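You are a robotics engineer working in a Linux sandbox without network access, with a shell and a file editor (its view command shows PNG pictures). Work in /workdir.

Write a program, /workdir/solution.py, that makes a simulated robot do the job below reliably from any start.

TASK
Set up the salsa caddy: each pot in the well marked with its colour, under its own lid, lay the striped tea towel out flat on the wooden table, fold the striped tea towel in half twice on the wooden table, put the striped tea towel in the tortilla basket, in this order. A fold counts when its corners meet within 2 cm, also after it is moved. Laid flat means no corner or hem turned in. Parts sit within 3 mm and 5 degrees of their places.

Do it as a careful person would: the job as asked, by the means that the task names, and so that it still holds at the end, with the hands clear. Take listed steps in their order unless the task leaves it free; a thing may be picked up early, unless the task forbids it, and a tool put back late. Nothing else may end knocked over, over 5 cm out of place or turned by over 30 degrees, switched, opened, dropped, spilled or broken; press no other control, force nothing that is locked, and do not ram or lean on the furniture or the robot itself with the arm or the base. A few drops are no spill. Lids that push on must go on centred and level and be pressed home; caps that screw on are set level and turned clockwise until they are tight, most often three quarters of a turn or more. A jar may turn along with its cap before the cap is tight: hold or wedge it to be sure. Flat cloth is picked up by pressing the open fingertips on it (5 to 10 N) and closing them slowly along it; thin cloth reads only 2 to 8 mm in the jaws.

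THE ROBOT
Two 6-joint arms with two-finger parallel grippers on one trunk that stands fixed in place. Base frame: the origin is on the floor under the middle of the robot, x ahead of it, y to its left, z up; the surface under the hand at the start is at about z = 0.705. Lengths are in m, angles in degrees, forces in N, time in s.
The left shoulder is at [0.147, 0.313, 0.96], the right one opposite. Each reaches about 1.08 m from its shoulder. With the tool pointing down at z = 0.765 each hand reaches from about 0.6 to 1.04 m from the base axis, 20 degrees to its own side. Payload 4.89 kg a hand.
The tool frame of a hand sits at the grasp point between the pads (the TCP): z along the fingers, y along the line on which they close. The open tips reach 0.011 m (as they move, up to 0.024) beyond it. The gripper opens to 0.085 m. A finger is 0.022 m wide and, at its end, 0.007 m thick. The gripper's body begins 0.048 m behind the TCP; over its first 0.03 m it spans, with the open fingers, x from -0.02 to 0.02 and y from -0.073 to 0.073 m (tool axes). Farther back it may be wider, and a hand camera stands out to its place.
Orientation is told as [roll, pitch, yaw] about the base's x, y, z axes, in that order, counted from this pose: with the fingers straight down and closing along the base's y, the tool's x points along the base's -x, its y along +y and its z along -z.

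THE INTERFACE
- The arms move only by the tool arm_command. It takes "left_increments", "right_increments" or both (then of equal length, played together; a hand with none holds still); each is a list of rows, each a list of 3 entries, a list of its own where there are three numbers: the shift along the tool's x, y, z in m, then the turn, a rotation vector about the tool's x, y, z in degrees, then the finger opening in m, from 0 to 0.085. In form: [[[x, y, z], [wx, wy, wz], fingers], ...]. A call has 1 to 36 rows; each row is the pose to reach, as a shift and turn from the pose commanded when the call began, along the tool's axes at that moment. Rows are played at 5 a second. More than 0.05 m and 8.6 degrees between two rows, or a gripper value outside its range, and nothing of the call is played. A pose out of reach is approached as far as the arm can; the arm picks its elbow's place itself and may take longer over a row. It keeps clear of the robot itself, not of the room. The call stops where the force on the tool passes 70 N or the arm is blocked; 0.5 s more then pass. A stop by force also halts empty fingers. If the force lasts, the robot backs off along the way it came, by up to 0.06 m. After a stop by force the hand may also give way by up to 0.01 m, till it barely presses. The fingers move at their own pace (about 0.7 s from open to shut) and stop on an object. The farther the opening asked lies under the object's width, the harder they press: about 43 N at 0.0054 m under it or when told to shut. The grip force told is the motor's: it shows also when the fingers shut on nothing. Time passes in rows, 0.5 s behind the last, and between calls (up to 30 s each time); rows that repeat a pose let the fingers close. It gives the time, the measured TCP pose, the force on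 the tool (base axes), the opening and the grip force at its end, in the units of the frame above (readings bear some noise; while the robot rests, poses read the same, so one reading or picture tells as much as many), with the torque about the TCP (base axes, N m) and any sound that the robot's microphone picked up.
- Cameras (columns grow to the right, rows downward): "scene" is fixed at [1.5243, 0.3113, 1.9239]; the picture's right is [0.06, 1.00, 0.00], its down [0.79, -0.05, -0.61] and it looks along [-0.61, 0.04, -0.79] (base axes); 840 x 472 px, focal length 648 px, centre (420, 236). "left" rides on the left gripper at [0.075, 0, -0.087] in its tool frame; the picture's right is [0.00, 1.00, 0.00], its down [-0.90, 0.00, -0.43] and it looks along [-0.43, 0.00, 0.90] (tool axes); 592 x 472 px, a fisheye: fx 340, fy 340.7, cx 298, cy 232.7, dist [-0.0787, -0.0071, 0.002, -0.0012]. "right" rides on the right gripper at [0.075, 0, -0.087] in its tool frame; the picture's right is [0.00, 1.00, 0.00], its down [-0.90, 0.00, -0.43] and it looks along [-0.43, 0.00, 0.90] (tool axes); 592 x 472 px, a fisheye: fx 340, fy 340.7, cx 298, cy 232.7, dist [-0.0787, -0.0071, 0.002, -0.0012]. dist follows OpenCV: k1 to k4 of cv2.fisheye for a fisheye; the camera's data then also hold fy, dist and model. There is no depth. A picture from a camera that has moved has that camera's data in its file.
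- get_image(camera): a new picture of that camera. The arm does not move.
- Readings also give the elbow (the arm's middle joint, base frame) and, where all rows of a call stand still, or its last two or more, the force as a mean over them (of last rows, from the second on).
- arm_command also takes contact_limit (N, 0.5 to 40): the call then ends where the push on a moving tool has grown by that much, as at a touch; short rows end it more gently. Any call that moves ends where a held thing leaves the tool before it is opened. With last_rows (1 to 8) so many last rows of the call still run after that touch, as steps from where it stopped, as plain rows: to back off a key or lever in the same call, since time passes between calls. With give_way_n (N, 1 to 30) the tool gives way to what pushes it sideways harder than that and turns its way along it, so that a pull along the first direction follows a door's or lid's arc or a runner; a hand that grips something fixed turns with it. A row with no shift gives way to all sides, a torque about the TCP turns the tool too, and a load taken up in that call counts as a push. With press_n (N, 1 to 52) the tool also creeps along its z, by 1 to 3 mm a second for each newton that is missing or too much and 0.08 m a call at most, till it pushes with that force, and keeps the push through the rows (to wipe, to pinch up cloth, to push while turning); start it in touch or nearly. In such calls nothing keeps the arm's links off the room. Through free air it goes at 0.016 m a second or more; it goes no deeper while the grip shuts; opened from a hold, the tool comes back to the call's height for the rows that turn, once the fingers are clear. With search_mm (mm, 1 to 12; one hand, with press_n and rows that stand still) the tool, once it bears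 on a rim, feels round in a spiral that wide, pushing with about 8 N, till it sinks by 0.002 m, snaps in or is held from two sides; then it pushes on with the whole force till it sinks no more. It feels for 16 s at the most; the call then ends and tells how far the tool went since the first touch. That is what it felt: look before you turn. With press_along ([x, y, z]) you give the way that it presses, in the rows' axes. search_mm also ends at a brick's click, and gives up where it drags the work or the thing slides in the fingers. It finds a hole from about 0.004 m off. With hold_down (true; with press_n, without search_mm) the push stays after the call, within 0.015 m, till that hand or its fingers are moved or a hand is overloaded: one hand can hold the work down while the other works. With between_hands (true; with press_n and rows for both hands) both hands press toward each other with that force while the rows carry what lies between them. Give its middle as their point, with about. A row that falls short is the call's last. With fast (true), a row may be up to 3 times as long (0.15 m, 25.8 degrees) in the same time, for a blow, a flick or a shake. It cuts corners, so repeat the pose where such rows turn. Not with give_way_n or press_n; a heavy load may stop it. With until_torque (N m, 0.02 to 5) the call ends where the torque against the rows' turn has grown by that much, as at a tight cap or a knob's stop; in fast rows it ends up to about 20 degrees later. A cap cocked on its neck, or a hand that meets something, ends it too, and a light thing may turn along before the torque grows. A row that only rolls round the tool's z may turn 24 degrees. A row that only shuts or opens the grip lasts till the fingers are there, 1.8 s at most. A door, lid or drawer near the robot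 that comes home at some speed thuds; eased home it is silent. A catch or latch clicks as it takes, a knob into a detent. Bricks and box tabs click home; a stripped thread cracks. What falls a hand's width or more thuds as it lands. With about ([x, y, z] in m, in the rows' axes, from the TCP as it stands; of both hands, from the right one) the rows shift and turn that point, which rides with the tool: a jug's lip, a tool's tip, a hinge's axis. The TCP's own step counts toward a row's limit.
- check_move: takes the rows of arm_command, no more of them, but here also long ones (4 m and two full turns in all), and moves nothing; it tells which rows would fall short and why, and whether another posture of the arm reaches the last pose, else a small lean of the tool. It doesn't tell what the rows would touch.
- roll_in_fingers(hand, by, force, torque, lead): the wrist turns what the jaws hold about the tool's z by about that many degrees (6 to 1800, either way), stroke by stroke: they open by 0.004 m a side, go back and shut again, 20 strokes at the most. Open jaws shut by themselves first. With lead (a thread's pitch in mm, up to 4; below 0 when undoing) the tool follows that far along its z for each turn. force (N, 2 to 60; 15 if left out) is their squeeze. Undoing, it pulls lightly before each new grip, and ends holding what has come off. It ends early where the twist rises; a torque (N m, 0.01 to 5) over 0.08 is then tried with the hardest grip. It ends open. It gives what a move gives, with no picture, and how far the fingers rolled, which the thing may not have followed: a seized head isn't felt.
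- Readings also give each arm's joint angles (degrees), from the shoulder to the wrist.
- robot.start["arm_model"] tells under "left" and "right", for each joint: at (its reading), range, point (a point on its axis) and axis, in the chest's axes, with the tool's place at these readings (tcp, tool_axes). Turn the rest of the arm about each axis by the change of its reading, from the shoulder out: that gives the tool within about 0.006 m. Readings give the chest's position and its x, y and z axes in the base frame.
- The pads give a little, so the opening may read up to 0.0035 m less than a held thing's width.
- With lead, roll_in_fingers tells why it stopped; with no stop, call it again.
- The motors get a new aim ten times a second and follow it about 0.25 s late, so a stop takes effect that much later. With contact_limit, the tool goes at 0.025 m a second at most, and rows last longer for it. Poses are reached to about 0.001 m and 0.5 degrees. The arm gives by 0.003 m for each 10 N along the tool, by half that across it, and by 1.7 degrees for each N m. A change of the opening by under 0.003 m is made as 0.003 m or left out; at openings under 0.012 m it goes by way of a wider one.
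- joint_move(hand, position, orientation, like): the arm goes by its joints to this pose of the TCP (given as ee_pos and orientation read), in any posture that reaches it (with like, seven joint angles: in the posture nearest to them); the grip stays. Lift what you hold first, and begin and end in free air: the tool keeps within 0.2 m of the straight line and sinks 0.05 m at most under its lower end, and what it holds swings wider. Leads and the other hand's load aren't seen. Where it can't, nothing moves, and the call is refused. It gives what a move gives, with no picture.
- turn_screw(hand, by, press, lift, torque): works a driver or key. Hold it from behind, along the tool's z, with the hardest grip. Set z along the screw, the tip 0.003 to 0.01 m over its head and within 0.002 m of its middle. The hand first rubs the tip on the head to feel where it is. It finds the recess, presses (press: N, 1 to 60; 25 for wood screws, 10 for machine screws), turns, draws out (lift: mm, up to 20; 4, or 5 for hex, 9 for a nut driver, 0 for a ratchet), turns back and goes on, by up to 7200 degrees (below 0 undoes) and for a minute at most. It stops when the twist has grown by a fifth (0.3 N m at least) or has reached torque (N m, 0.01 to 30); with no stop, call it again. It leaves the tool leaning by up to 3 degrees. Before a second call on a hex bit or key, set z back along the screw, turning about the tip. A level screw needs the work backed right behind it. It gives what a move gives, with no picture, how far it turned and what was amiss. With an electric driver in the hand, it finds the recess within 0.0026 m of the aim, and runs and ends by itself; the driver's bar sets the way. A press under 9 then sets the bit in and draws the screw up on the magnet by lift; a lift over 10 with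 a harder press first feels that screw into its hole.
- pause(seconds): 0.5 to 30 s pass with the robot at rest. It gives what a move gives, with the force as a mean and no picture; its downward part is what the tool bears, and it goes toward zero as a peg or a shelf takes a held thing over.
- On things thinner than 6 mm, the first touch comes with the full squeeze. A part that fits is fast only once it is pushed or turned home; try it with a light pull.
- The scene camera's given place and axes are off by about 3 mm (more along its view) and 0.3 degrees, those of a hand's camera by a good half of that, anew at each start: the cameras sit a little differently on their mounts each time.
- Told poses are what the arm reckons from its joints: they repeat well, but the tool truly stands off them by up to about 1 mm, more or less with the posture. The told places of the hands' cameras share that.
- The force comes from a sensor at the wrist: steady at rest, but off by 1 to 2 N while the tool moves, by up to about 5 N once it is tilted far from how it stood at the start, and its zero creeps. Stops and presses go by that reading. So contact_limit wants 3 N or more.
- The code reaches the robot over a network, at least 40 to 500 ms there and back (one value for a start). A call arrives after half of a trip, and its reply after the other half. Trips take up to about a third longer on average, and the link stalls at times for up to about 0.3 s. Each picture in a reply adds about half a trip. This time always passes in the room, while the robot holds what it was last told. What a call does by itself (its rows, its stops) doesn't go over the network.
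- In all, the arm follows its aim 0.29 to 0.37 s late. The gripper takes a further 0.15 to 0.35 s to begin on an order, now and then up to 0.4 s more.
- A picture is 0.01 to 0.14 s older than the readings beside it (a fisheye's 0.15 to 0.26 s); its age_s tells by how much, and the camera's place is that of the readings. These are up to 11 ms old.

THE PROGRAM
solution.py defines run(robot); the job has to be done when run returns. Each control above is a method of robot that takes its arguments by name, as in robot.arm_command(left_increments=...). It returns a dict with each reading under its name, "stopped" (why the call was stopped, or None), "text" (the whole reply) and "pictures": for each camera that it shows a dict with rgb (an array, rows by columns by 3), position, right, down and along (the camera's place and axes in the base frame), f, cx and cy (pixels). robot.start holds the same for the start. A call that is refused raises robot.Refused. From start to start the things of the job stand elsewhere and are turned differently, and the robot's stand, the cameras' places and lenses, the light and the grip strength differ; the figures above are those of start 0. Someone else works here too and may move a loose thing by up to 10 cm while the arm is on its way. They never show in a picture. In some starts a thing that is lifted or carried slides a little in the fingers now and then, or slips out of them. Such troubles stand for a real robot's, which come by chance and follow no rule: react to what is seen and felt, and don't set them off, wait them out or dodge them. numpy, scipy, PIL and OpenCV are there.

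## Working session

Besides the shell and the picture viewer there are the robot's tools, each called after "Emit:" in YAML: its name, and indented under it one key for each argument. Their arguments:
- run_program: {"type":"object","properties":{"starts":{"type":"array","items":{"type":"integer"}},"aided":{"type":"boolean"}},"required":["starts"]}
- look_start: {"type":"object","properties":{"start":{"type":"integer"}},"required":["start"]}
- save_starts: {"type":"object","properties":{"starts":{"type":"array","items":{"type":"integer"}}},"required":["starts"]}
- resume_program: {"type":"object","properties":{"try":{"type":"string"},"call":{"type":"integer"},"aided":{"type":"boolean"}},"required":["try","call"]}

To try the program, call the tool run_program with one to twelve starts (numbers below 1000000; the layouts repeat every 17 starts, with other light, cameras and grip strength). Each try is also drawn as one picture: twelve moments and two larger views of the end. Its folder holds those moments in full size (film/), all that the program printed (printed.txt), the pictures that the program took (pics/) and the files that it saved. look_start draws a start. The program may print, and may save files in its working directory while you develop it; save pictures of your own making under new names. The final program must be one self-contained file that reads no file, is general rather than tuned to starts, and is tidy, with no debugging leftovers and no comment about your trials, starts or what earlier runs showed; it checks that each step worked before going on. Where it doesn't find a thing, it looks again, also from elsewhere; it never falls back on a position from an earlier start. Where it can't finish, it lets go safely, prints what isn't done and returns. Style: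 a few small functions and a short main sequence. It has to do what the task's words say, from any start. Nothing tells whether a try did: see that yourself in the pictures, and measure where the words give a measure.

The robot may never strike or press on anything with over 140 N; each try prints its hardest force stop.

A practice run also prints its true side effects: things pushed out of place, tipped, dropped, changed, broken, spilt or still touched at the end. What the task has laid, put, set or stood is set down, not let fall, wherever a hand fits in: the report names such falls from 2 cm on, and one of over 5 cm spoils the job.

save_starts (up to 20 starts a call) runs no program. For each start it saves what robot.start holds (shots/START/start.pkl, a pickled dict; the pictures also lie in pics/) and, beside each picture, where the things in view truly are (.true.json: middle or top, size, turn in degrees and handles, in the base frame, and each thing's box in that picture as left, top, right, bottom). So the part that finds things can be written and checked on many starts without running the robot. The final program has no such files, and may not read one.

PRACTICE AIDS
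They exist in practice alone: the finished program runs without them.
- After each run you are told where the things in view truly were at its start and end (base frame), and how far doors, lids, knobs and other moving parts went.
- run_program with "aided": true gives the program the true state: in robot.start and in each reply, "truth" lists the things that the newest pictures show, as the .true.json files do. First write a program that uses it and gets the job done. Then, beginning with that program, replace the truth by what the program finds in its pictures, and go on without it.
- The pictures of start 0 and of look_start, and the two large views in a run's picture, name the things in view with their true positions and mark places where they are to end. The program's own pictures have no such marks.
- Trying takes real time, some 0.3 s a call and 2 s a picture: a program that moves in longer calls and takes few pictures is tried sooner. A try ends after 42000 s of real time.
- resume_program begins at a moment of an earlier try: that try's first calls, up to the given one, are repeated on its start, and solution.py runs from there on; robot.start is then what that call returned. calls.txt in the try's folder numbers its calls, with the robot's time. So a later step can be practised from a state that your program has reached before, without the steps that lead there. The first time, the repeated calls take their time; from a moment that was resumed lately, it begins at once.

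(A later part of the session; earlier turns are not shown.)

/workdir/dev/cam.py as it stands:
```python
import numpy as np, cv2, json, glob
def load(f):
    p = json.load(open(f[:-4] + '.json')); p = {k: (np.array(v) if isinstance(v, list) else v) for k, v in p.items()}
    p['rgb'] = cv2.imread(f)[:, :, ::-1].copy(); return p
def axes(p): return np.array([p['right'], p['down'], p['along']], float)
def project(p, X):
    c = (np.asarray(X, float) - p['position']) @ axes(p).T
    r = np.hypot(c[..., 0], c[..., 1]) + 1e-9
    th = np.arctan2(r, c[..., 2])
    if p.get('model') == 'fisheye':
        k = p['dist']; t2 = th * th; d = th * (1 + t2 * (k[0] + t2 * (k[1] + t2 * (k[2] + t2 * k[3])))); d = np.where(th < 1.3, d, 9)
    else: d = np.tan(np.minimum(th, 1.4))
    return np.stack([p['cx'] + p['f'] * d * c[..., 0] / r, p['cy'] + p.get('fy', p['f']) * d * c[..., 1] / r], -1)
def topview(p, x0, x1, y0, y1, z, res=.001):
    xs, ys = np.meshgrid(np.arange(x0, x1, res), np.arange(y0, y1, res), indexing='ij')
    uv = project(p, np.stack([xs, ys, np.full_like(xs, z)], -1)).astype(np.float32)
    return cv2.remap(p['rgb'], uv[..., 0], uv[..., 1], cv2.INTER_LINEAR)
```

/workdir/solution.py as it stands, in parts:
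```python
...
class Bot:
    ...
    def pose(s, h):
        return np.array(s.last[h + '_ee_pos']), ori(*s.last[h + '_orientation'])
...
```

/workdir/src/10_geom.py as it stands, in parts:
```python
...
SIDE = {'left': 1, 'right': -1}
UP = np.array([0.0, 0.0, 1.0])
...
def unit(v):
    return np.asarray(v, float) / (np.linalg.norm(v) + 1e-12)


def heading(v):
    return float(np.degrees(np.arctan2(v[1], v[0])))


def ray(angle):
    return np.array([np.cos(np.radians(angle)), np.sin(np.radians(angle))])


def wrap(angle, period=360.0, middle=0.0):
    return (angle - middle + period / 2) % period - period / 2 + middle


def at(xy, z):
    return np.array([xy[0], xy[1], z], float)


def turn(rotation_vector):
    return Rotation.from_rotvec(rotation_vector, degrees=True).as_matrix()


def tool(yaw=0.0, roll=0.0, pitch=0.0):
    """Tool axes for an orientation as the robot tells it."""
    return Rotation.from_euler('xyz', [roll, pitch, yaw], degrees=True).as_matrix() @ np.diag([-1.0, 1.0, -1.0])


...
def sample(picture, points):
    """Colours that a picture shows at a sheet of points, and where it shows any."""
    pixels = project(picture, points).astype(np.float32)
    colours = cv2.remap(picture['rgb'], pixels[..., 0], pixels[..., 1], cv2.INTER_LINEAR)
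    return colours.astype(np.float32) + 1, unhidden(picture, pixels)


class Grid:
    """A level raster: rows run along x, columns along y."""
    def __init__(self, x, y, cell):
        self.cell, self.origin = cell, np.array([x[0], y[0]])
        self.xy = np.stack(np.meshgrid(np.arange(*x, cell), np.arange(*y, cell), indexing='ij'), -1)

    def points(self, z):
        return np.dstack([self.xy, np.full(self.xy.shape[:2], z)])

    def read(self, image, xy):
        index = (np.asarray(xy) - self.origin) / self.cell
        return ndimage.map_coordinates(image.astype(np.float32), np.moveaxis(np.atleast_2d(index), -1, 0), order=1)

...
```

```bash
cd /workdir && python3 - <<'E'
import cv2,glob,numpy as np
rows=[]
for s in (0,16,14,1,8):
    im=cv2.imread(f'runs/004_start{s}/film.png'); rows.append(im[:400])
cv2.imwrite('viz/a.png',np.vstack(rows))
E
```

```text
(no output)
```

View /workdir/viz/a.png

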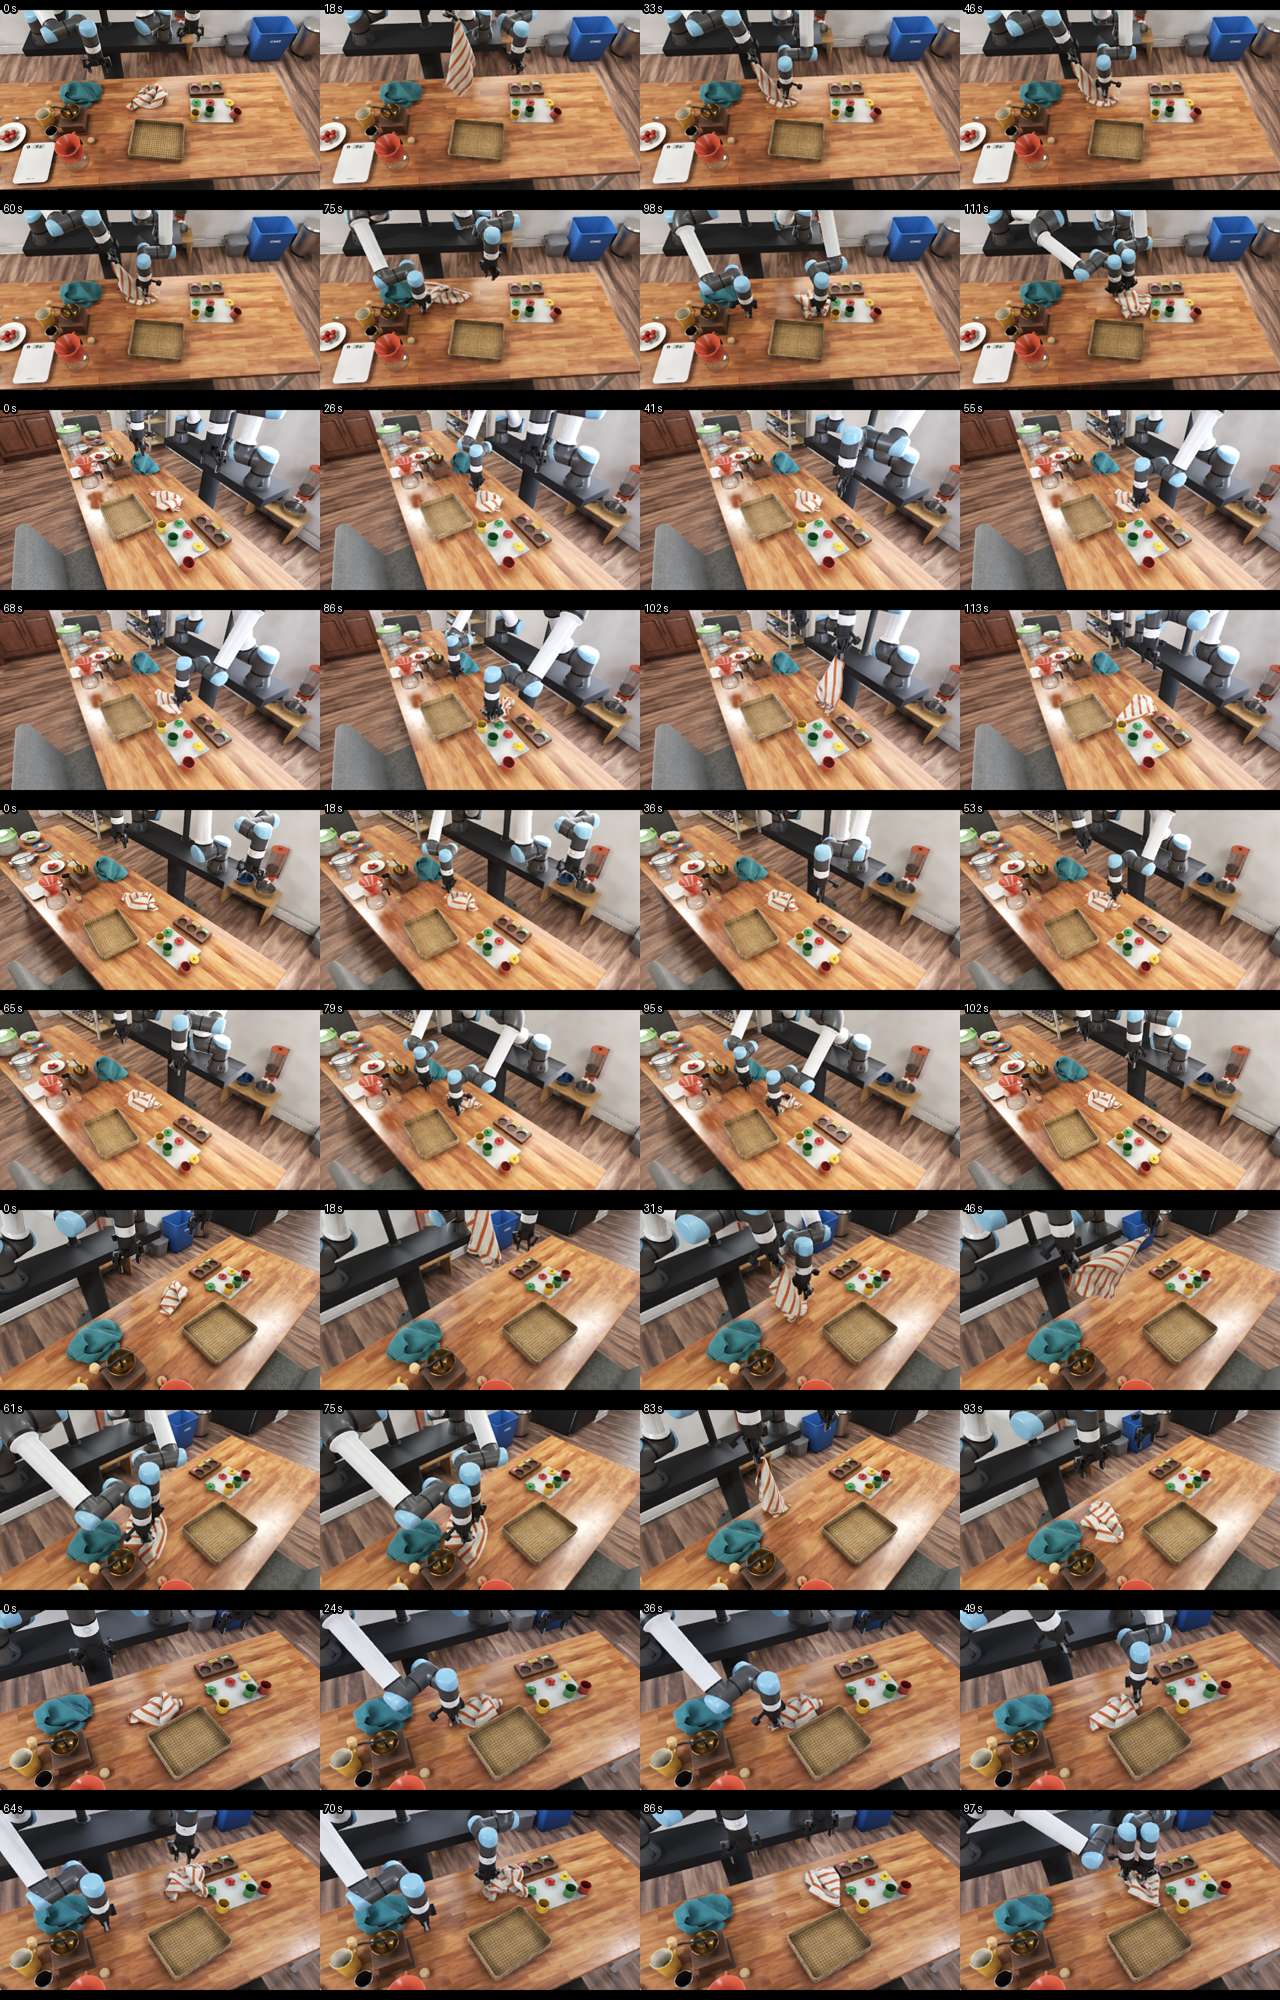

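```bash
cd /workdir && cat > t2.py <<'E'
import sys; sys.path.insert(0,'dev')
from cam import load
exec(open('src/10_geom.py').read())
ims=[]
for s in range(17):
  for h in ('left',):
    p=load(f'shots/{s}/pics/000_{h}.png')
    t=np.tan(np.radians(np.linspace(-60,60,280))); 
    a,b=np.meshgrid(np.linspace(-60,60,280),np.linspace(-60,60,280),indexing='ij'); r=np.radians(np.hypot(a,b)); ph=np.arctan2(b,a)
    X=p['position']+np.stack([np.sin(r)*np.cos(ph),np.sin(r)*np.sin(ph),-np.cos(r)],-1)
    rgb,seen=sample(p,X); im=(rgb[...,::-1]-1).astype(np.uint8).copy(); im[~seen]//=2
    for d in (20,40): cv2.circle(im,(140,140),int(d/60*140),(255,0,0),1)
    ims.append(im)
ims.append(0*im)
cv2.imwrite('viz/a.png',np.vstack([np.hstack(ims[i:i+6]) for i in (0,6,12)]))
E
python3 t2.py
```

```text
(no output)
```

View /workdir/viz/a.png

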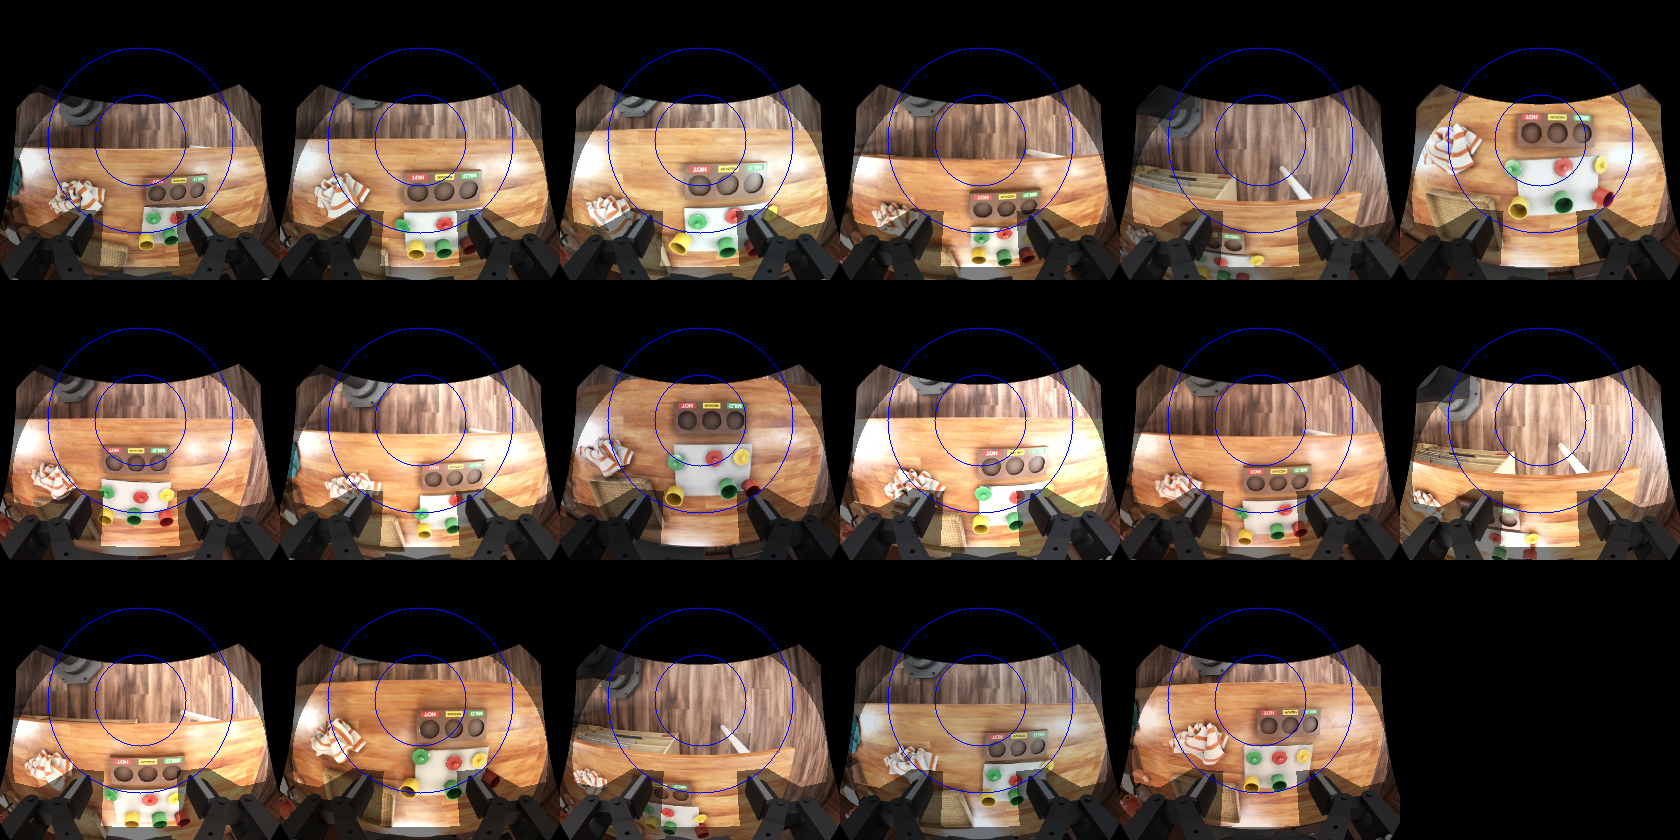

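```bash
cd /workdir
cat > t2.py <<'E'
import sys,json; sys.path.insert(0,'dev')
from cam import load
exec(open('src/10_geom.py').read())
ims=[]
for s in (5,8,13,2):
    p=load(f'shots/{s}/pics/000_left.png'); T=json.load(open(f'shots/{s}/pics/000_left.true.json'))['things']
    c=[t for t in T if t['name']=='salsa caddy'][0]['centre']
    g=Grid((c[0]-.07,c[0]+.27),(c[1]-.17,c[1]+.17),.0005)
    im=(sample(p,g.points(.729))[0][...,::-1]-1).astype(np.uint8).copy()
    for k in range(0,680,20):
        cv2.line(im,(k,0),(k,8+8*(k%100==40)),(255,0,0)); cv2.line(im,(0,k),(8+8*(k%100==40),k),(255,0,0))
    ims.append(im)
cv2.imwrite('viz/a.png',np.vstack([np.hstack(ims[:2]),np.hstack(ims[2:])]))
E
python3 t2.py
```

```text
Traceback (most recent call last):
  File "/workdir/t2.py", line 13, in <module>
    cv2.imwrite('viz/a.png',np.vstack([np.hstack(ims[:2]),np.hstack(ims[2:])]))
                                                          ~~~~~~~~~^^^^^^^^^
ValueError: all the input array dimensions except for the concatenation axis must match exactly, but along dimension 0, the array at index 0 has size 681 and the array at index 1 has size 680
```

View /workdir/viz/a.png

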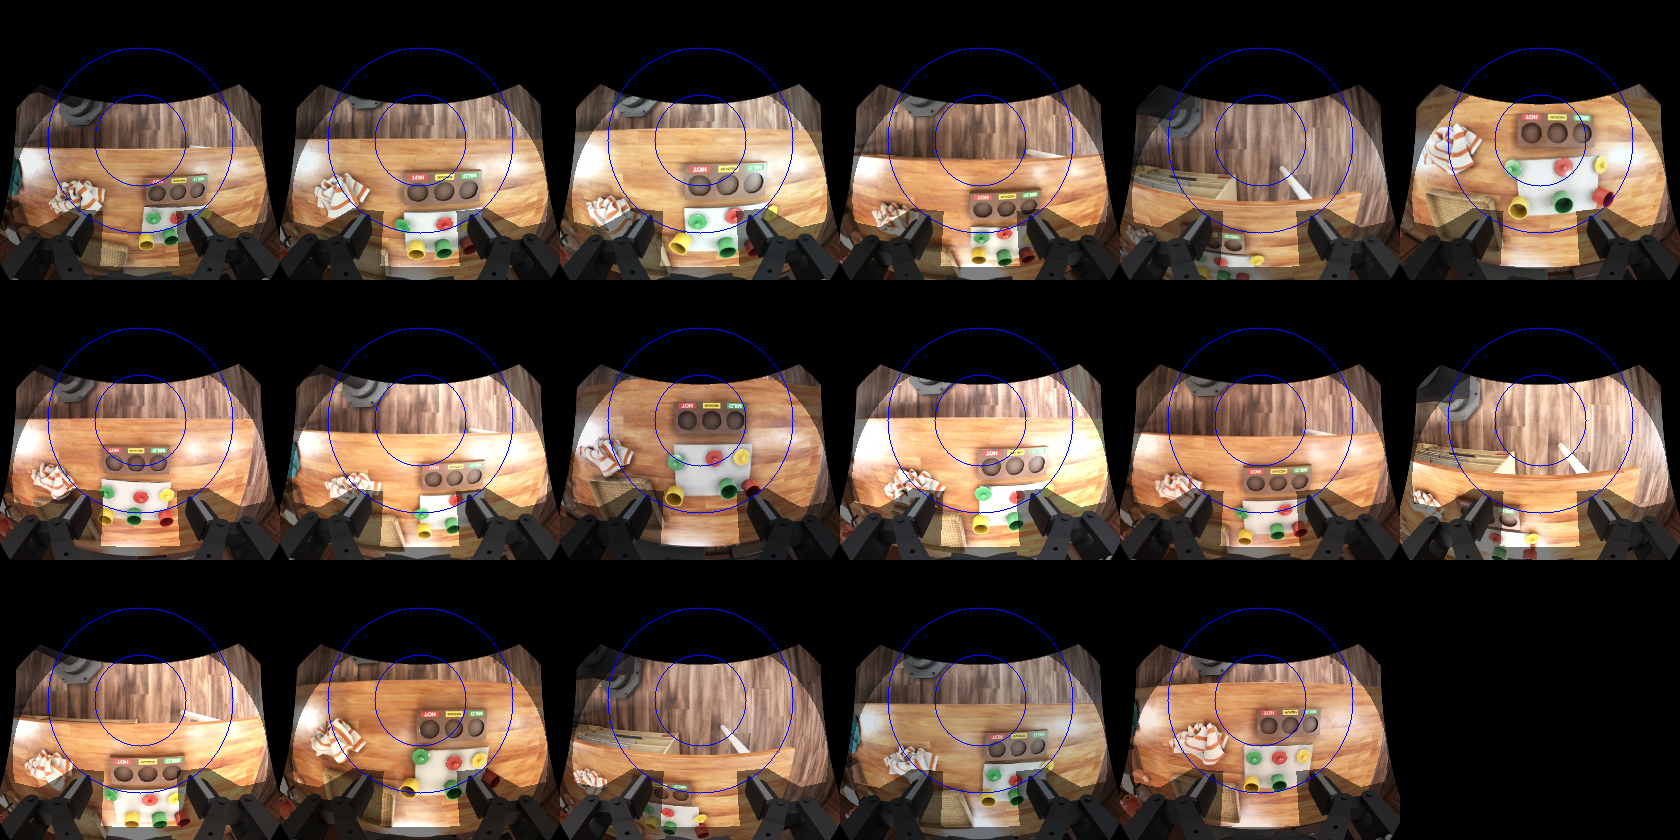

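```bash
cd /workdir && sed -i 's/ims.append(im)/ims.append(im[:600,:680])/' t2.py && python3 t2.py
```

```text
(no output)
```

View /workdir/viz/a.png

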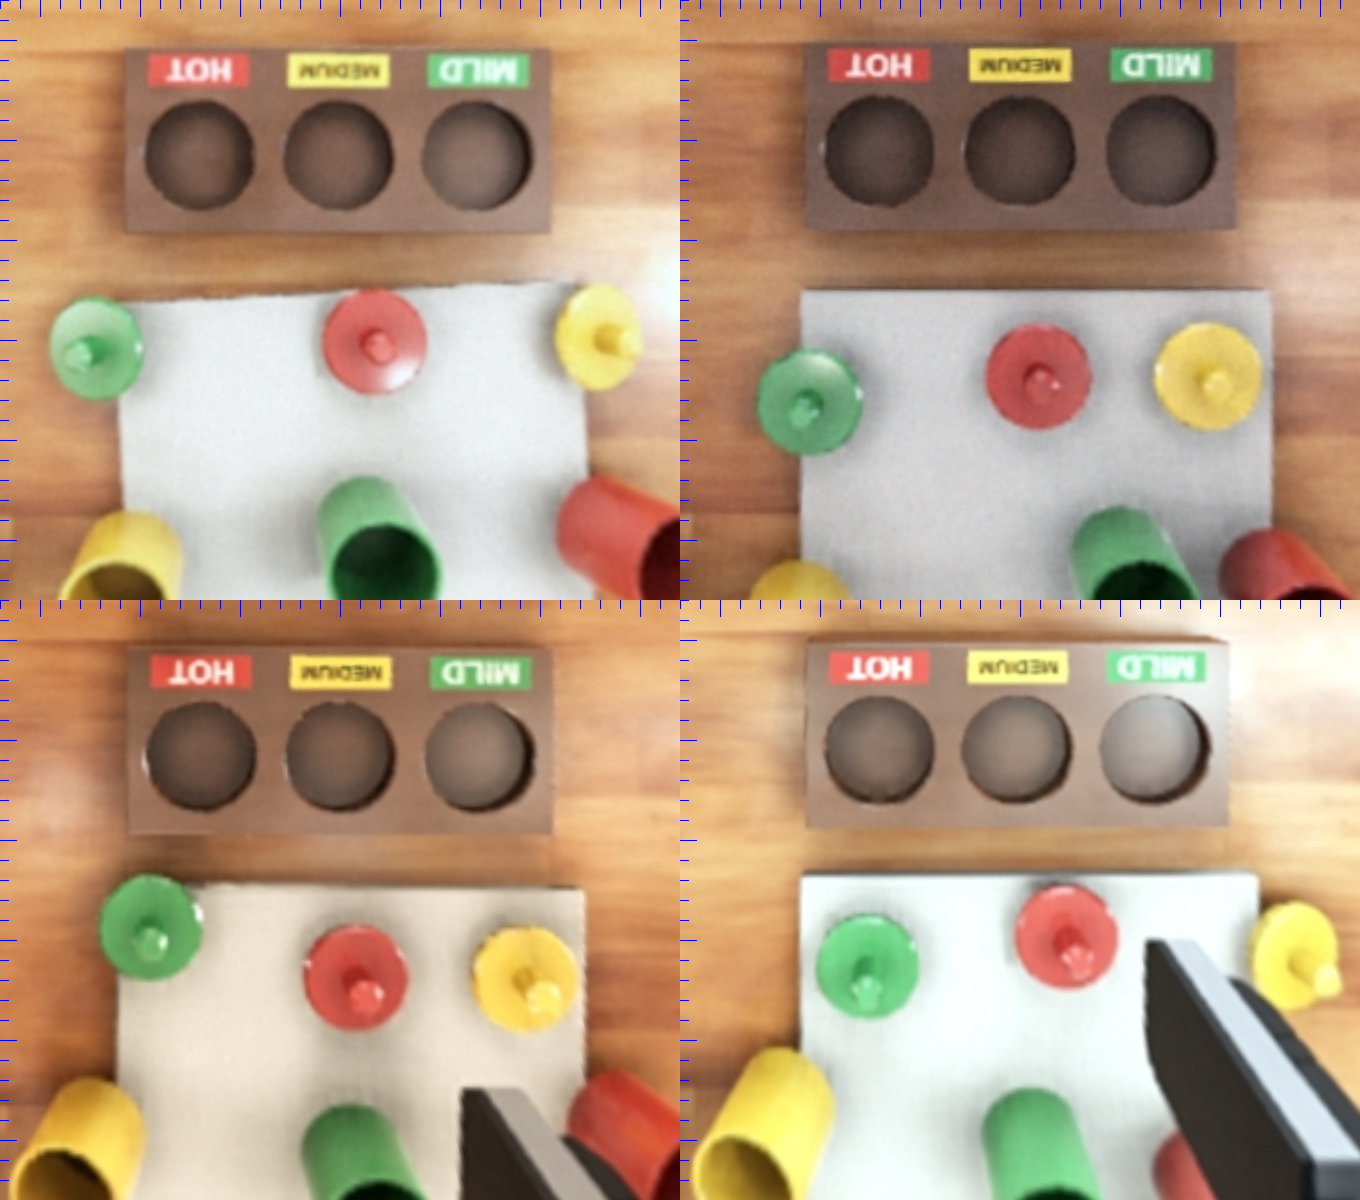

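```bash
cd /workdir
python3 - <<'E'
s=open('src/10_geom.py').read()
s=s.replace("import cv2\n","from collections import namedtuple\n\nimport cv2\n")
s=s.replace("np.stack(np.meshgrid(np.arange(*x, cell), np.arange(*y, cell), indexing='ij'), -1)","np.stack(np.meshgrid(np.arange(*x, cell), np.arange(*y, cell), indexing='ij'), -1)")
open('src/10_geom.py','w').write(s)
E
cat > src/20_arms.py <<'E'


# ---------------------------------------------------------------- the arms

OPEN = 0.085
To = namedtuple('To', 'position yaw opening lean', defaults=(None, None, None, None))
To.__doc__ = """A waypoint. What is None stays as it is; without a lean the hand leans just enough to reach."""


def lean_to_reach(hand, position):
    """The least outward lean (a rotation vector) that brings a position within the arm's reach."""
    outward = position[:2] - (0.06, 0.42 * SIDE[hand])
    radius = np.sqrt(max(outward @ outward - 0.134 ** 2, 0))
    for angle in range(0, 61):
        cos, sin = ray(angle)
        if np.hypot(radius - 0.242 * sin - 0.1 * cos, position[2] + 0.242 * cos - 0.1 * sin - 0.96) < 0.785:
            break
    return angle * at(ray(heading(outward) - 90), 0)


class Arms:
    """Plays waypoints on one arm or both and keeps the latest readings."""

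    def __init__(self, robot):
        self.robot, self.now, self.aim = robot, dict(robot.start), {}
        for hand in SIDE:
            self.aim[hand] = self.measured(hand, min(self.opening(hand), OPEN))

    def position(self, hand):
        return np.array(self.now[hand + '_ee_pos'], float)

    def force(self, hand):
        return np.array(self.now[hand + '_ft_force'], float)

    def opening(self, hand):
        return self.now[hand + '_opening']

    def axes(self, hand):
        roll, pitch, yaw = self.now[hand + '_orientation']
        return tool(yaw, roll, pitch)

    def measured(self, hand, opening):
        """The pose that the arm must be aiming at, from where it stands and how hard it pushes."""
        axes = self.axes(hand)
        lean = lean_between(-UP, axes[:, 2])
        push = max(0.0, -self.force(hand) @ axes[:, 2])
        position = self.position(hand) + axes[:, 2] * 0.0003 * push * (push > 2.5)
        return To(position, wrap(heading(turn(-lean) @ -axes[:, 0]), middle=30), opening, lean)

    def rows(self, ways, step):
        """The same number of poses for each hand, so that the hands pass their waypoints together."""
        rows, last = {hand: [] for hand in ways}, {hand: self.aim[hand] for hand in ways}
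        for index in range(max(map(len, ways.values()))):
            goals, count = {}, 1
            for hand, way in ways.items():
                goal, old = way[index] if index < len(way) else To(), last[hand]
                if goal.position is not None and goal.lean is None:
                    goal = goal._replace(lean=lean_to_reach(hand, np.asarray(goal.position)))
                goals[hand] = goal = To(*(o if g is None else np.asarray(g, float) for o, g in zip(old, goal)))
                angle = np.hypot(goal.yaw - old.yaw, np.linalg.norm(goal.lean - old.lean))
                count = max(count, int(np.ceil(max(np.linalg.norm(goal.position - old.position) / step, angle / 8))))
            for hand, goal in goals.items():
                rows[hand] += [To(*(o + (g - o) * k / count for o, g in zip(last[hand], goal)))
                               for k in range(1, count + 1)]
            last = goals
        return rows

    def increments(self, hand, poses):
        start = self.aim[hand]
        back = (turn(start.lean) @ tool(start.yaw)).T
        return [[(back @ (pose.position - start.position)).tolist(),
                 Rotation.from_matrix(back @ turn(pose.lean) @ tool(pose.yaw)).as_rotvec(degrees=True).tolist(),
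                 float(np.clip(pose.opening, 0, OPEN))] for pose in poses]

    def move(self, ways, step=0.045, **options):
        """Play {hand: waypoints}; tells why the move stopped early, if it did."""
        rows = self.rows(ways, step)
        for first in range(0, max(map(len, rows.values())), 36):
            part = {hand: poses[first:first + 36] for hand, poses in rows.items()}
            reply = self.robot.arm_command(**{hand + '_increments': self.increments(hand, poses)
                                              for hand, poses in part.items()}, **options)
            self.now.update(reply)
            for hand, poses in part.items():
                found = self.measured(hand, poses[-1].opening)
                astray = np.linalg.norm(found.position - poses[-1].position) > 0.0025
                self.aim[hand] = found if astray or reply['stopped'] or 'press_n' in options else poses[-1]
            if reply['stopped']:
                return reply['stopped']
        return None

    def above(self, hand, rise, opening=None):
        """The waypoint straight above the hand."""
        aim = self.aim[hand]
        return To(aim.position + rise * UP, aim.yaw, opening, aim.lean)

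    def picture(self, hand):
        reply = self.robot.get_image(camera=hand)
        self.now.update(reply)
        return reply['pictures'][hand]
E
python3 - <<'E'
s=open('/workdir/src/10_geom.py').read()
s=s.replace('''def tool(yaw''','''def lean_between(a, b):
    """The shortest turn from one direction to another, as a rotation vector."""
    return unit(np.cross(a, b)) * np.degrees(np.arctan2(np.linalg.norm(np.cross(a, b)), np.dot(a, b)))


def tool(yaw''')
open('/workdir/src/10_geom.py','w').write(s)
E
cat > dev/log.py <<'E'


import builtins, os, time
START = int(os.getcwd().split('start')[-1].split('_')[0]) if 'start' in os.getcwd().split('/')[-1] else -1
def print(*a):
    with open('log.txt', 'a') as f: builtins.print(*a, file=f)
def r3(v, n=3): return np.round(np.asarray(v, float), n).tolist()
class Logged:
    def __init__(s, r): s.r = r; s.start = r.start; s.Refused = r.Refused; s.truth = {}; s.n = 0; s.last = None; s.t0 = time.time(); s.keep(r.start)
    def keep(s, r):
        if 'truth' in r: s.truth = r['truth']
    def things(s, n): return [t for t in s.truth if t['name'] == n]
    def tell(s):
        for t in s.things('striped tea towel'):
            line = f"   TOWEL {t['own_corners']} open {t['lies_open']} top {t['top_z']}".replace(', ', ',')
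            if line != s.last: print(line); s.last = line
    def __getattr__(s, name):
        def call(**k):
            r = getattr(s.r, name)(**k); s.n += 1; s.keep(r)
            if name == 'get_image':
                print(f"#{s.n} t={r['t']:.0f} PIC {k['camera']}")
                if 'truth' in r:
                    import json; json.dump(r['truth'], open(f'truth{s.n:03d}.json', 'w'))
            else:
                for h in SIDE:
                    if h + '_increments' in k or name != 'arm_command':
                        o = {a: b for a, b in k.items() if 'incr' not in a}
                        print(f"#{s.n} t={r['t']:.0f}/{time.time()-s.t0:.0f} {h[0]} {r[h+'_ee_pos']} o={r[h+'_orientation']} F={r[h+'_ft_force']} w={r[h+'_opening']} g={r[h+'_grasp_force']} {o or ''} {(r['stopped'] or '')[:150]}".replace(', ', ','))
            s.text = r.get('text'); s.tell()
            return r
        return call
E
cat > build.py <<'E'
import sys,glob
files=[f for f in sorted(glob.glob('src/*.py'))]+sys.argv[1:]
open('solution.py','w').write(''.join(open(f).read() for f in files))
compile(open('solution.py').read(),'solution.py','exec')
E
cat > dev/e6.py <<'E'

def run(robot):
    robot = Logged(robot); a = Arms(robot); L = 'left'
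    tx, ty, _ = robot.things('wooden table')[0]['top']; ex = tx - .35
    a.move({L: [To([.525, .45, 1.15], 0, OPEN)], 'right': [To([.45, -.25, 1.1], 0)]}); a.picture(L)
    a.move({L: [To([ex + .175, ty + .25, 1.16], 0)]}); a.picture(L)
    a.move({L: [To([ex + .42, ty + .33, 1.05], 0)]}); a.picture(L)
    a.move({L: [To([ex + .25, ty + .66, 1.0], 0)]}); a.picture(L)
    cad = np.array(robot.things('salsa caddy')[0]['centre'])
    wells = [cad[:2] + (.0075, d) for d in (-.07, 0, .07)]
    pots = sorted(robot.things('salsa pot'), key=lambda t: t['centre'][1]); lids = sorted(robot.things('salsa lid'), key=lambda t: t['centre'][1])
    def show(n):
        for t in robot.things(n): print('     ', n, t['centre'], t['tilt'], t['foot_top_z'])
    def nearest(n, c): return min(robot.things(n), key=lambda t: np.linalg.norm(np.array(t['centre'])[:2] - c[:2]))
    Y = 90 if START % 2 else -90
    for k, (t, w) in enumerate(zip(pots, (1, 2, 0))):
        c = np.array(t['centre']); yaw = 0 if t['tilt'] > 3 else Y
        print('POT', k, t)
        a.move({L: [To(at(c, .86), yaw, OPEN)]}); a.picture(L)
        c = np.array(nearest('salsa pot', c)['centre']); print('   now', c)
        a.move({L: [To(at(c, .80)), To(at(c, c[2] + .02))]}, step=.025)
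        a.move({L: [To(opening=.048)] * 2})
        a.move({L: [a.above(L, .02), To(at(c, .83)), To(at(wells[w], .82), Y)]}, step=.03); a.picture(L); show('salsa pot')
        off = ray(70 * START) * (.000, .001, .002)[k]; print('   off', off)
        held = np.array(nearest('salsa pot', at(wells[w], 0))['centre']) - a.position(L)
        a.move({L: [To(at(wells[w] + off - held[:2], .729 + .024 + .006 - held[2]))]}, step=.02)
        a.move({L: [a.above(L, -.035)]}, step=.005, contact_limit=6); show('salsa pot')
        if a.position(L)[2] + held[2] > .745:
            a.move({L: [To()] * 2}, press_n=12, search_mm=4); print(robot.text[-400:]); show('salsa pot')
        a.move({L: [To(opening=.068), a.above(L, .10), To(opening=OPEN)]}, step=.03); a.picture(L); show('salsa pot')
    for k, (t, w) in enumerate(zip(lids, (2, 0, 1))):
        c = np.array(t['centre']); yaw = 0 if t['tilt'] > 3 else Y
        print('LID', k, t)
        a.move({L: [To(at(c, .85), yaw, OPEN)]}); a.picture(L)
        c = np.array(nearest('salsa lid', c)['centre']); print('   now', c)
        a.move({L: [To(at(c, .79), None, .05), To(at(c, c[2] + .026))]}, step=.025)
        a.move({L: [To(opening=.008)] * 2})
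        a.move({L: [a.above(L, .02), To(at(c, .84)), To(at(wells[w], .84), Y)]}, step=.03); a.picture(L); show('salsa lid')
        off = ray(70 * START) * (.000, .001, .002)[k]; print('   off', off)
        held = np.array(nearest('salsa lid', at(wells[w], 0))['centre']) - a.position(L)
        a.move({L: [To(at(wells[w] + off - held[:2], .785 - held[2]))]}, step=.02)
        a.move({L: [a.above(L, -.03)]}, step=.005, contact_limit=5); show('salsa lid')
        a.move({L: [To(opening=.04), a.above(L, .08), To(opening=OPEN)]}, step=.03); a.picture(L); show('salsa lid')
    a.move({L: [To([ex + .2, ty + .66, .95], 0)]}); a.picture(L)
E
mv src/50_cloth.py dev/old_cloth.py; python3 build.py dev/log.py dev/e6.py
```

```text
(no output)
```

Emit:
run_program:
  starts: [0,1,2,5,8,10,11,13,14,7,12,16]
  aided: true

```text
start 0: the program crashed; ended at 3 s after 2 calls; force stops 0; side effects: none; picture: runs/006_start0/film.png
truly, at the start (base frame, m): salsa pot middle [0.709, 0.655, 0.738], turned 2.0 degrees; salsa lid middle [0.626, 0.592, 0.728], turned -94.0 degrees; salsa pot middle [0.727, 0.568, 0.738], turned 96.0 degrees; salsa lid middle [0.638, 0.796, 0.728], turned -56.0 degrees; salsa pot middle [0.729, 0.808, 0.735], turned -21.0 degrees; salsa lid middle [0.632, 0.678, 0.728], turned -94.0 degrees; striped tea towel middle [0.561, 0.314, 0.73], its own corners [[0.536, 0.28, 0.706], [0.52, 0.426, 0.706], [0.589, 0.386, 0.706], [0.626, 0.153, 0.706]], 23% lying open; wooden table top [0.736, 0.014, 0.705], turned 0.0 degrees; tortilla basket top [0.87, 0.339, 0.709], turned -99.0 degrees; teal gym shorts middle [0.52, -0.133, 0.74], its own corners (two of the hem, then the upper outer ends) [[0.569, -0.144, 0.706], [0.564, -0.027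, 0.706], [0.453, -0.014, 0.71], [0.43, -0.162, 0.707]], the middle of its top edge [0.499, -0.056, 0.706], 18% lying open; coffee mill crank middle [0.74, -0.187, 0.903], turned to 0.0 degrees (shut 0.0, open 360.0); coffee mill middle [0.74, -0.12, 0.788], turned -90.0 degrees; coffee mill drawer middle [0.718, -0.12, 0.737], slid to 0.0 (shut 0.0, open 0.075); salsa caddy middle [0.517, 0.67, 0.717], turned -90.0 degrees; coffee pad middle [0.85, -0.025, 0.723], turned 0.0 degrees; coffee pad middle [0.85, -0.025, 0.711], turned 0.0 degrees
truly, at the end (base frame, m): salsa pot middle [0.709, 0.655, 0.738], turned 2.0 degrees; salsa lid middle [0.626, 0.592, 0.728], turned -94.0 degrees; salsa pot middle [0.727, 0.568, 0.738], turned 96.0 degrees; salsa lid middle [0.638, 0.796, 0.728], turned -56.0 degrees; salsa pot middle [0.729, 0.808, 0.735], turned -21.0 degrees; salsa lid middle [0.632, 0.678, 0.728], turned -94.0 degrees; striped tea towel middle [0.561, 0.314, 0.73], its own corners [[0.536, 0.28, 0.706], [0.52, 0.426, 0.706], [0.589, 0.386, 0.706], [0.626, 0.153, 0.706]], 23% lying open; wooden table top [0.736, 0.014, 0.705], turned 0.0 degrees; tortilla basket top [0.87, 0.339, 0.709], turned -99.0 degrees; coffee mill crank middle [0.74, -0.187, 0.903], turned to 0.0 degrees (shut 0.0, open 360.0); teal gym shorts middle [0.52, -0.133, 0.74], its own corners (two of the hem, then the upper outer ends) [[0.569, -0.144, 0.706], [0.564, -0.027, 0.706], [0.453, -0.014, 0.71], [0.43, -0.162, 0.707]], the middle of its top edge [0.499, -0.056, 0.706], 18% lying open; mug middle [0.694, -0.281, 0.751], turned 150.0 degrees
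truly, parts that move: coffee mill crank turns from 0 (shut) to 360 (open) degrees: 0 at the start, 0 to 0 on the way, 0 at the end; coffee mill drawer slides from 0 (shut) to 75 (open) mm: 0 at the start, 0 to 0 on the way, 0 at the end
Traceback (most recent call last):
  File "solution.py", line 247, in run
    a.move({L: [To([.525, .45, 1.15], 0, OPEN)], 'right': [To([.45, -.25, 1.1], 0)]}); a.picture(L)
                                                                                       ~~~~~~~~~^^^
  File "solution.py", line 209, in picture
    reply = self.robot.get_image(camera=hand)
  File "solution.py", line 232, in call
    print(f"#{s.n} t={r['t']:.0f} PIC {k['camera']}")
                      ~^^^^^
KeyError: 't'

start 1: the program crashed; ended at 3 s after 2 calls; force stops 0; side effects: none; picture: runs/006_start1/film.png
truly, at the start (base frame, m): salsa pot middle [0.835, 0.53, 0.738], turned -90.0 degrees; salsa lid middle [0.746, 0.4, 0.727], turned 36.0 degrees; salsa pot middle [0.835, 0.444, 0.738], turned -90.0 degrees; salsa lid middle [0.752, 0.609, 0.728], turned -80.0 degrees; salsa pot middle [0.835, 0.616, 0.738], turned -90.0 degrees; salsa lid middle [0.739, 0.53, 0.728], turned -90.0 degrees; striped tea towel middle [0.657, 0.198, 0.732], its own corners [[0.635, 0.168, 0.706], [0.633, 0.309, 0.706], [0.696, 0.272, 0.726], [0.679, 0.057, 0.706]], 18% lying open; wooden table top [0.836, -0.136, 0.705], turned 0.0 degrees; tortilla basket top [0.961, 0.187, 0.709], turned -96.0 degrees; salsa caddy middle [0.617, 0.52, 0.717], turned -90.0 degrees; salsa pot board middle [0.787, 0.53, 0.709], turned -90.0 degrees; teal gym shorts middle [0.62, -0.283, 0.74], its own corners (two of the hem, then the upper outer ends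) [[0.669, -0.294, 0.706], [0.664, -0.177, 0.706], [0.553, -0.164, 0.71], [0.53, -0.312, 0.707]], the middle of its top edge [0.599, -0.206, 0.706], 18% lying open; coffee mill crank middle [0.84, -0.337, 0.903], turned to 0.0 degrees (shut 0.0, open 360.0); coffee mill drawer middle [0.818, -0.27, 0.737], slid to 0.0 (shut 0.0, open 0.075); coffee mill middle [0.84, -0.27, 0.788], turned -90.0 degrees
truly, at the end (base frame, m): salsa pot middle [0.835, 0.53, 0.738], turned -90.0 degrees; salsa lid middle [0.746, 0.4, 0.727], turned 36.0 degrees; salsa pot middle [0.835, 0.444, 0.738], turned -90.0 degrees; salsa lid middle [0.752, 0.609, 0.728], turned -80.0 degrees; salsa pot middle [0.835, 0.616, 0.738], turned -90.0 degrees; salsa lid middle [0.739, 0.53, 0.728], turned -90.0 degrees; striped tea towel middle [0.657, 0.198, 0.732], its own corners [[0.635, 0.168, 0.706], [0.633, 0.309, 0.706], [0.696, 0.272, 0.726], [0.679, 0.057, 0.706]], 18% lying open; wooden table top [0.836, -0.136, 0.705], turned 0.0 degrees; tortilla basket top [0.961, 0.187, 0.709], turned -96.0 degrees; teal gym shorts middle [0.62, -0.283, 0.74], its own corners (two of the hem, then the upper outer ends) [[0.669, -0.294, 0.706], [0.664, -0.177, 0.706], [0.553, -0.164, 0.71], [0.53, -0.312, 0.707]], the middle of its top edge [0.599, -0.206, 0.706], 18% lying open; coffee mill crank middle [0.84, -0.337, 0.903], turned to 0.0 degrees (shut 0.0, open 360.0); salsa caddy middle [0.617, 0.52, 0.717], turned -90.0 degrees
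truly, parts that move: coffee mill crank turns from 0 (shut) to 360 (open) degrees: 0 at the start, 0 to 0 on the way, 0 at the end; coffee mill drawer slides from 0 (shut) to 75 (open) mm: 0 at the start, 0 to 0 on the way, 0 at the end
Traceback (most recent call last):
  File "solution.py", line 247, in run
    a.move({L: [To([.525, .45, 1.15], 0, OPEN)], 'right': [To([.45, -.25, 1.1], 0)]}); a.picture(L)
                                                                                       ~~~~~~~~~^^^
  File "solution.py", line 209, in picture
    reply = self.robot.get_image(camera=hand)
  File "solution.py", line 232, in call
    print(f"#{s.n} t={r['t']:.0f} PIC {k['camera']}")
                      ~^^^^^
KeyError: 't'

start 2: the program crashed; ended at 3 s after 2 calls; force stops 0; side effects: none; picture: runs/006_start2/film.png
truly, at the start (base frame, m): salsa pot middle [0.735, 0.63, 0.738], turned -90.0 degrees; salsa lid middle [0.639, 0.544, 0.728], turned -90.0 degrees; salsa pot middle [0.716, 0.495, 0.735], turned -168.0 degrees; salsa lid middle [0.637, 0.769, 0.725], turned -113.0 degrees; salsa pot middle [0.755, 0.721, 0.738], turned -54.0 degrees; salsa lid middle [0.624, 0.647, 0.728], turned -161.0 degrees; striped tea towel middle [0.65, 0.265, 0.735], its own corners [[0.64, 0.231, 0.706], [0.638, 0.375, 0.711], [0.686, 0.345, 0.716], [0.655, 0.111, 0.706]], 19% lying open; wooden table top [0.736, -0.036, 0.705], turned 0.0 degrees; tortilla basket top [0.828, 0.291, 0.709], turned -85.0 degrees; salsa caddy middle [0.517, 0.62, 0.717], turned -90.0 degrees; salsa pot board middle [0.687, 0.63, 0.709], turned -90.0 degrees; coffee mill crank middle [0.74, -0.237, 0.903], turned to 0.0 degrees (shut 0.0, open 360.0); teal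 gym shorts middle [0.52, -0.183, 0.74], its own corners (two of the hem, then the upper outer ends) [[0.569, -0.194, 0.706], [0.564, -0.077, 0.706], [0.453, -0.064, 0.71], [0.43, -0.212, 0.707]], the middle of its top edge [0.499, -0.106, 0.706], 18% lying open; coffee mill middle [0.74, -0.17, 0.788], turned -90.0 degrees; coffee mill drawer middle [0.718, -0.17, 0.737], slid to 0.0 (shut 0.0, open 0.075); coffee pad middle [0.85, -0.075, 0.723], turned 0.0 degrees
truly, at the end (base frame, m): salsa pot middle [0.735, 0.63, 0.738], turned -90.0 degrees; salsa lid middle [0.639, 0.544, 0.728], turned -90.0 degrees; salsa pot middle [0.716, 0.495, 0.735], turned -168.0 degrees; salsa lid middle [0.637, 0.769, 0.725], turned -113.0 degrees; salsa pot middle [0.755, 0.721, 0.738], turned -54.0 degrees; salsa lid middle [0.624, 0.647, 0.728], turned -161.0 degrees; striped tea towel middle [0.65, 0.265, 0.735], its own corners [[0.64, 0.231, 0.706], [0.638, 0.375, 0.711], [0.686, 0.345, 0.716], [0.655, 0.111, 0.706]], 19% lying open; wooden table top [0.736, -0.036, 0.705], turned 0.0 degrees; tortilla basket top [0.828, 0.291, 0.709], turned -85.0 degrees; coffee mill crank middle [0.74, -0.237, 0.903], turned to 0.0 degrees (shut 0.0, open 360.0); teal gym shorts middle [0.52, -0.183, 0.74], its own corners (two of the hem, then the upper outer ends) [[0.569, -0.194, 0.706], [0.564, -0.077, 0.706], [0.453, -0.064, 0.71], [0.43, -0.212, 0.707]], the middle of its top edge [0.499, -0.106, 0.706], 18% lying open; mug middle [0.694, -0.331, 0.751], turned 150.0 degrees
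truly, parts that move: coffee mill crank turns from 0 (shut) to 360 (open) degrees: 0 at the start, 0 to 0 on the way, 0 at the end; coffee mill drawer slides from 0 (shut) to 75 (open) mm: 0 at the start, 0 to 0 on the way, 0 at the end
Traceback (most recent call last):
  File "solution.py", line 247, in run
    a.move({L: [To([.525, .45, 1.15], 0, OPEN)], 'right': [To([.45, -.25, 1.1], 0)]}); a.picture(L)
                                                                                       ~~~~~~~~~^^^
  File "solution.py", line 209, in picture
    reply = self.robot.get_image(camera=hand)
  File "solution.py", line 232, in call
    print(f"#{s.n} t={r['t']:.0f} PIC {k['camera']}")
                      ~^^^^^
KeyError: 't'

start 5: the program crashed; ended at 2 s after 2 calls; force stops 0; side effects: none; picture: runs/006_start5/film.png
truly, at the start (base frame, m): salsa pot middle [0.668, 0.537, 0.738], turned 88.0 degrees; salsa lid middle [0.574, 0.394, 0.726], turned -50.0 degrees; salsa pot middle [0.686, 0.415, 0.738], turned -78.0 degrees; salsa lid middle [0.568, 0.658, 0.726], turned 167.0 degrees; salsa pot middle [0.668, 0.665, 0.736], turned 127.0 degrees; salsa lid middle [0.57, 0.539, 0.728], turned -133.0 degrees; striped tea towel middle [0.519, 0.18, 0.73], its own corners [[0.504, 0.141, 0.706], [0.494, 0.3, 0.706], [0.535, 0.242, 0.706], [0.531, 0.019, 0.706]], 22% lying open; wooden table top [0.686, -0.136, 0.705], turned 0.0 degrees; tortilla basket top [0.79, 0.19, 0.709], turned -87.0 degrees; salsa pot board middle [0.635, 0.531, 0.709], turned -87.0 degrees; salsa caddy middle [0.467, 0.52, 0.717], turned -90.0 degrees; coffee mill crank middle [0.69, -0.337, 0.903], turned to 0.0 degrees (shut 0.0, open 360.0); coffee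 mill middle [0.69, -0.27, 0.788], turned -90.0 degrees; coffee mill drawer middle [0.668, -0.27, 0.737], slid to 0.0 (shut 0.0, open 0.075); teal gym shorts middle [0.47, -0.283, 0.74], its own corners (two of the hem, then the upper outer ends) [[0.519, -0.294, 0.706], [0.514, -0.177, 0.706], [0.403, -0.164, 0.71], [0.38, -0.312, 0.707]], the middle of its top edge [0.449, -0.206, 0.706], 18% lying open; coffee pad middle [0.8, -0.175, 0.723], turned 0.0 degrees
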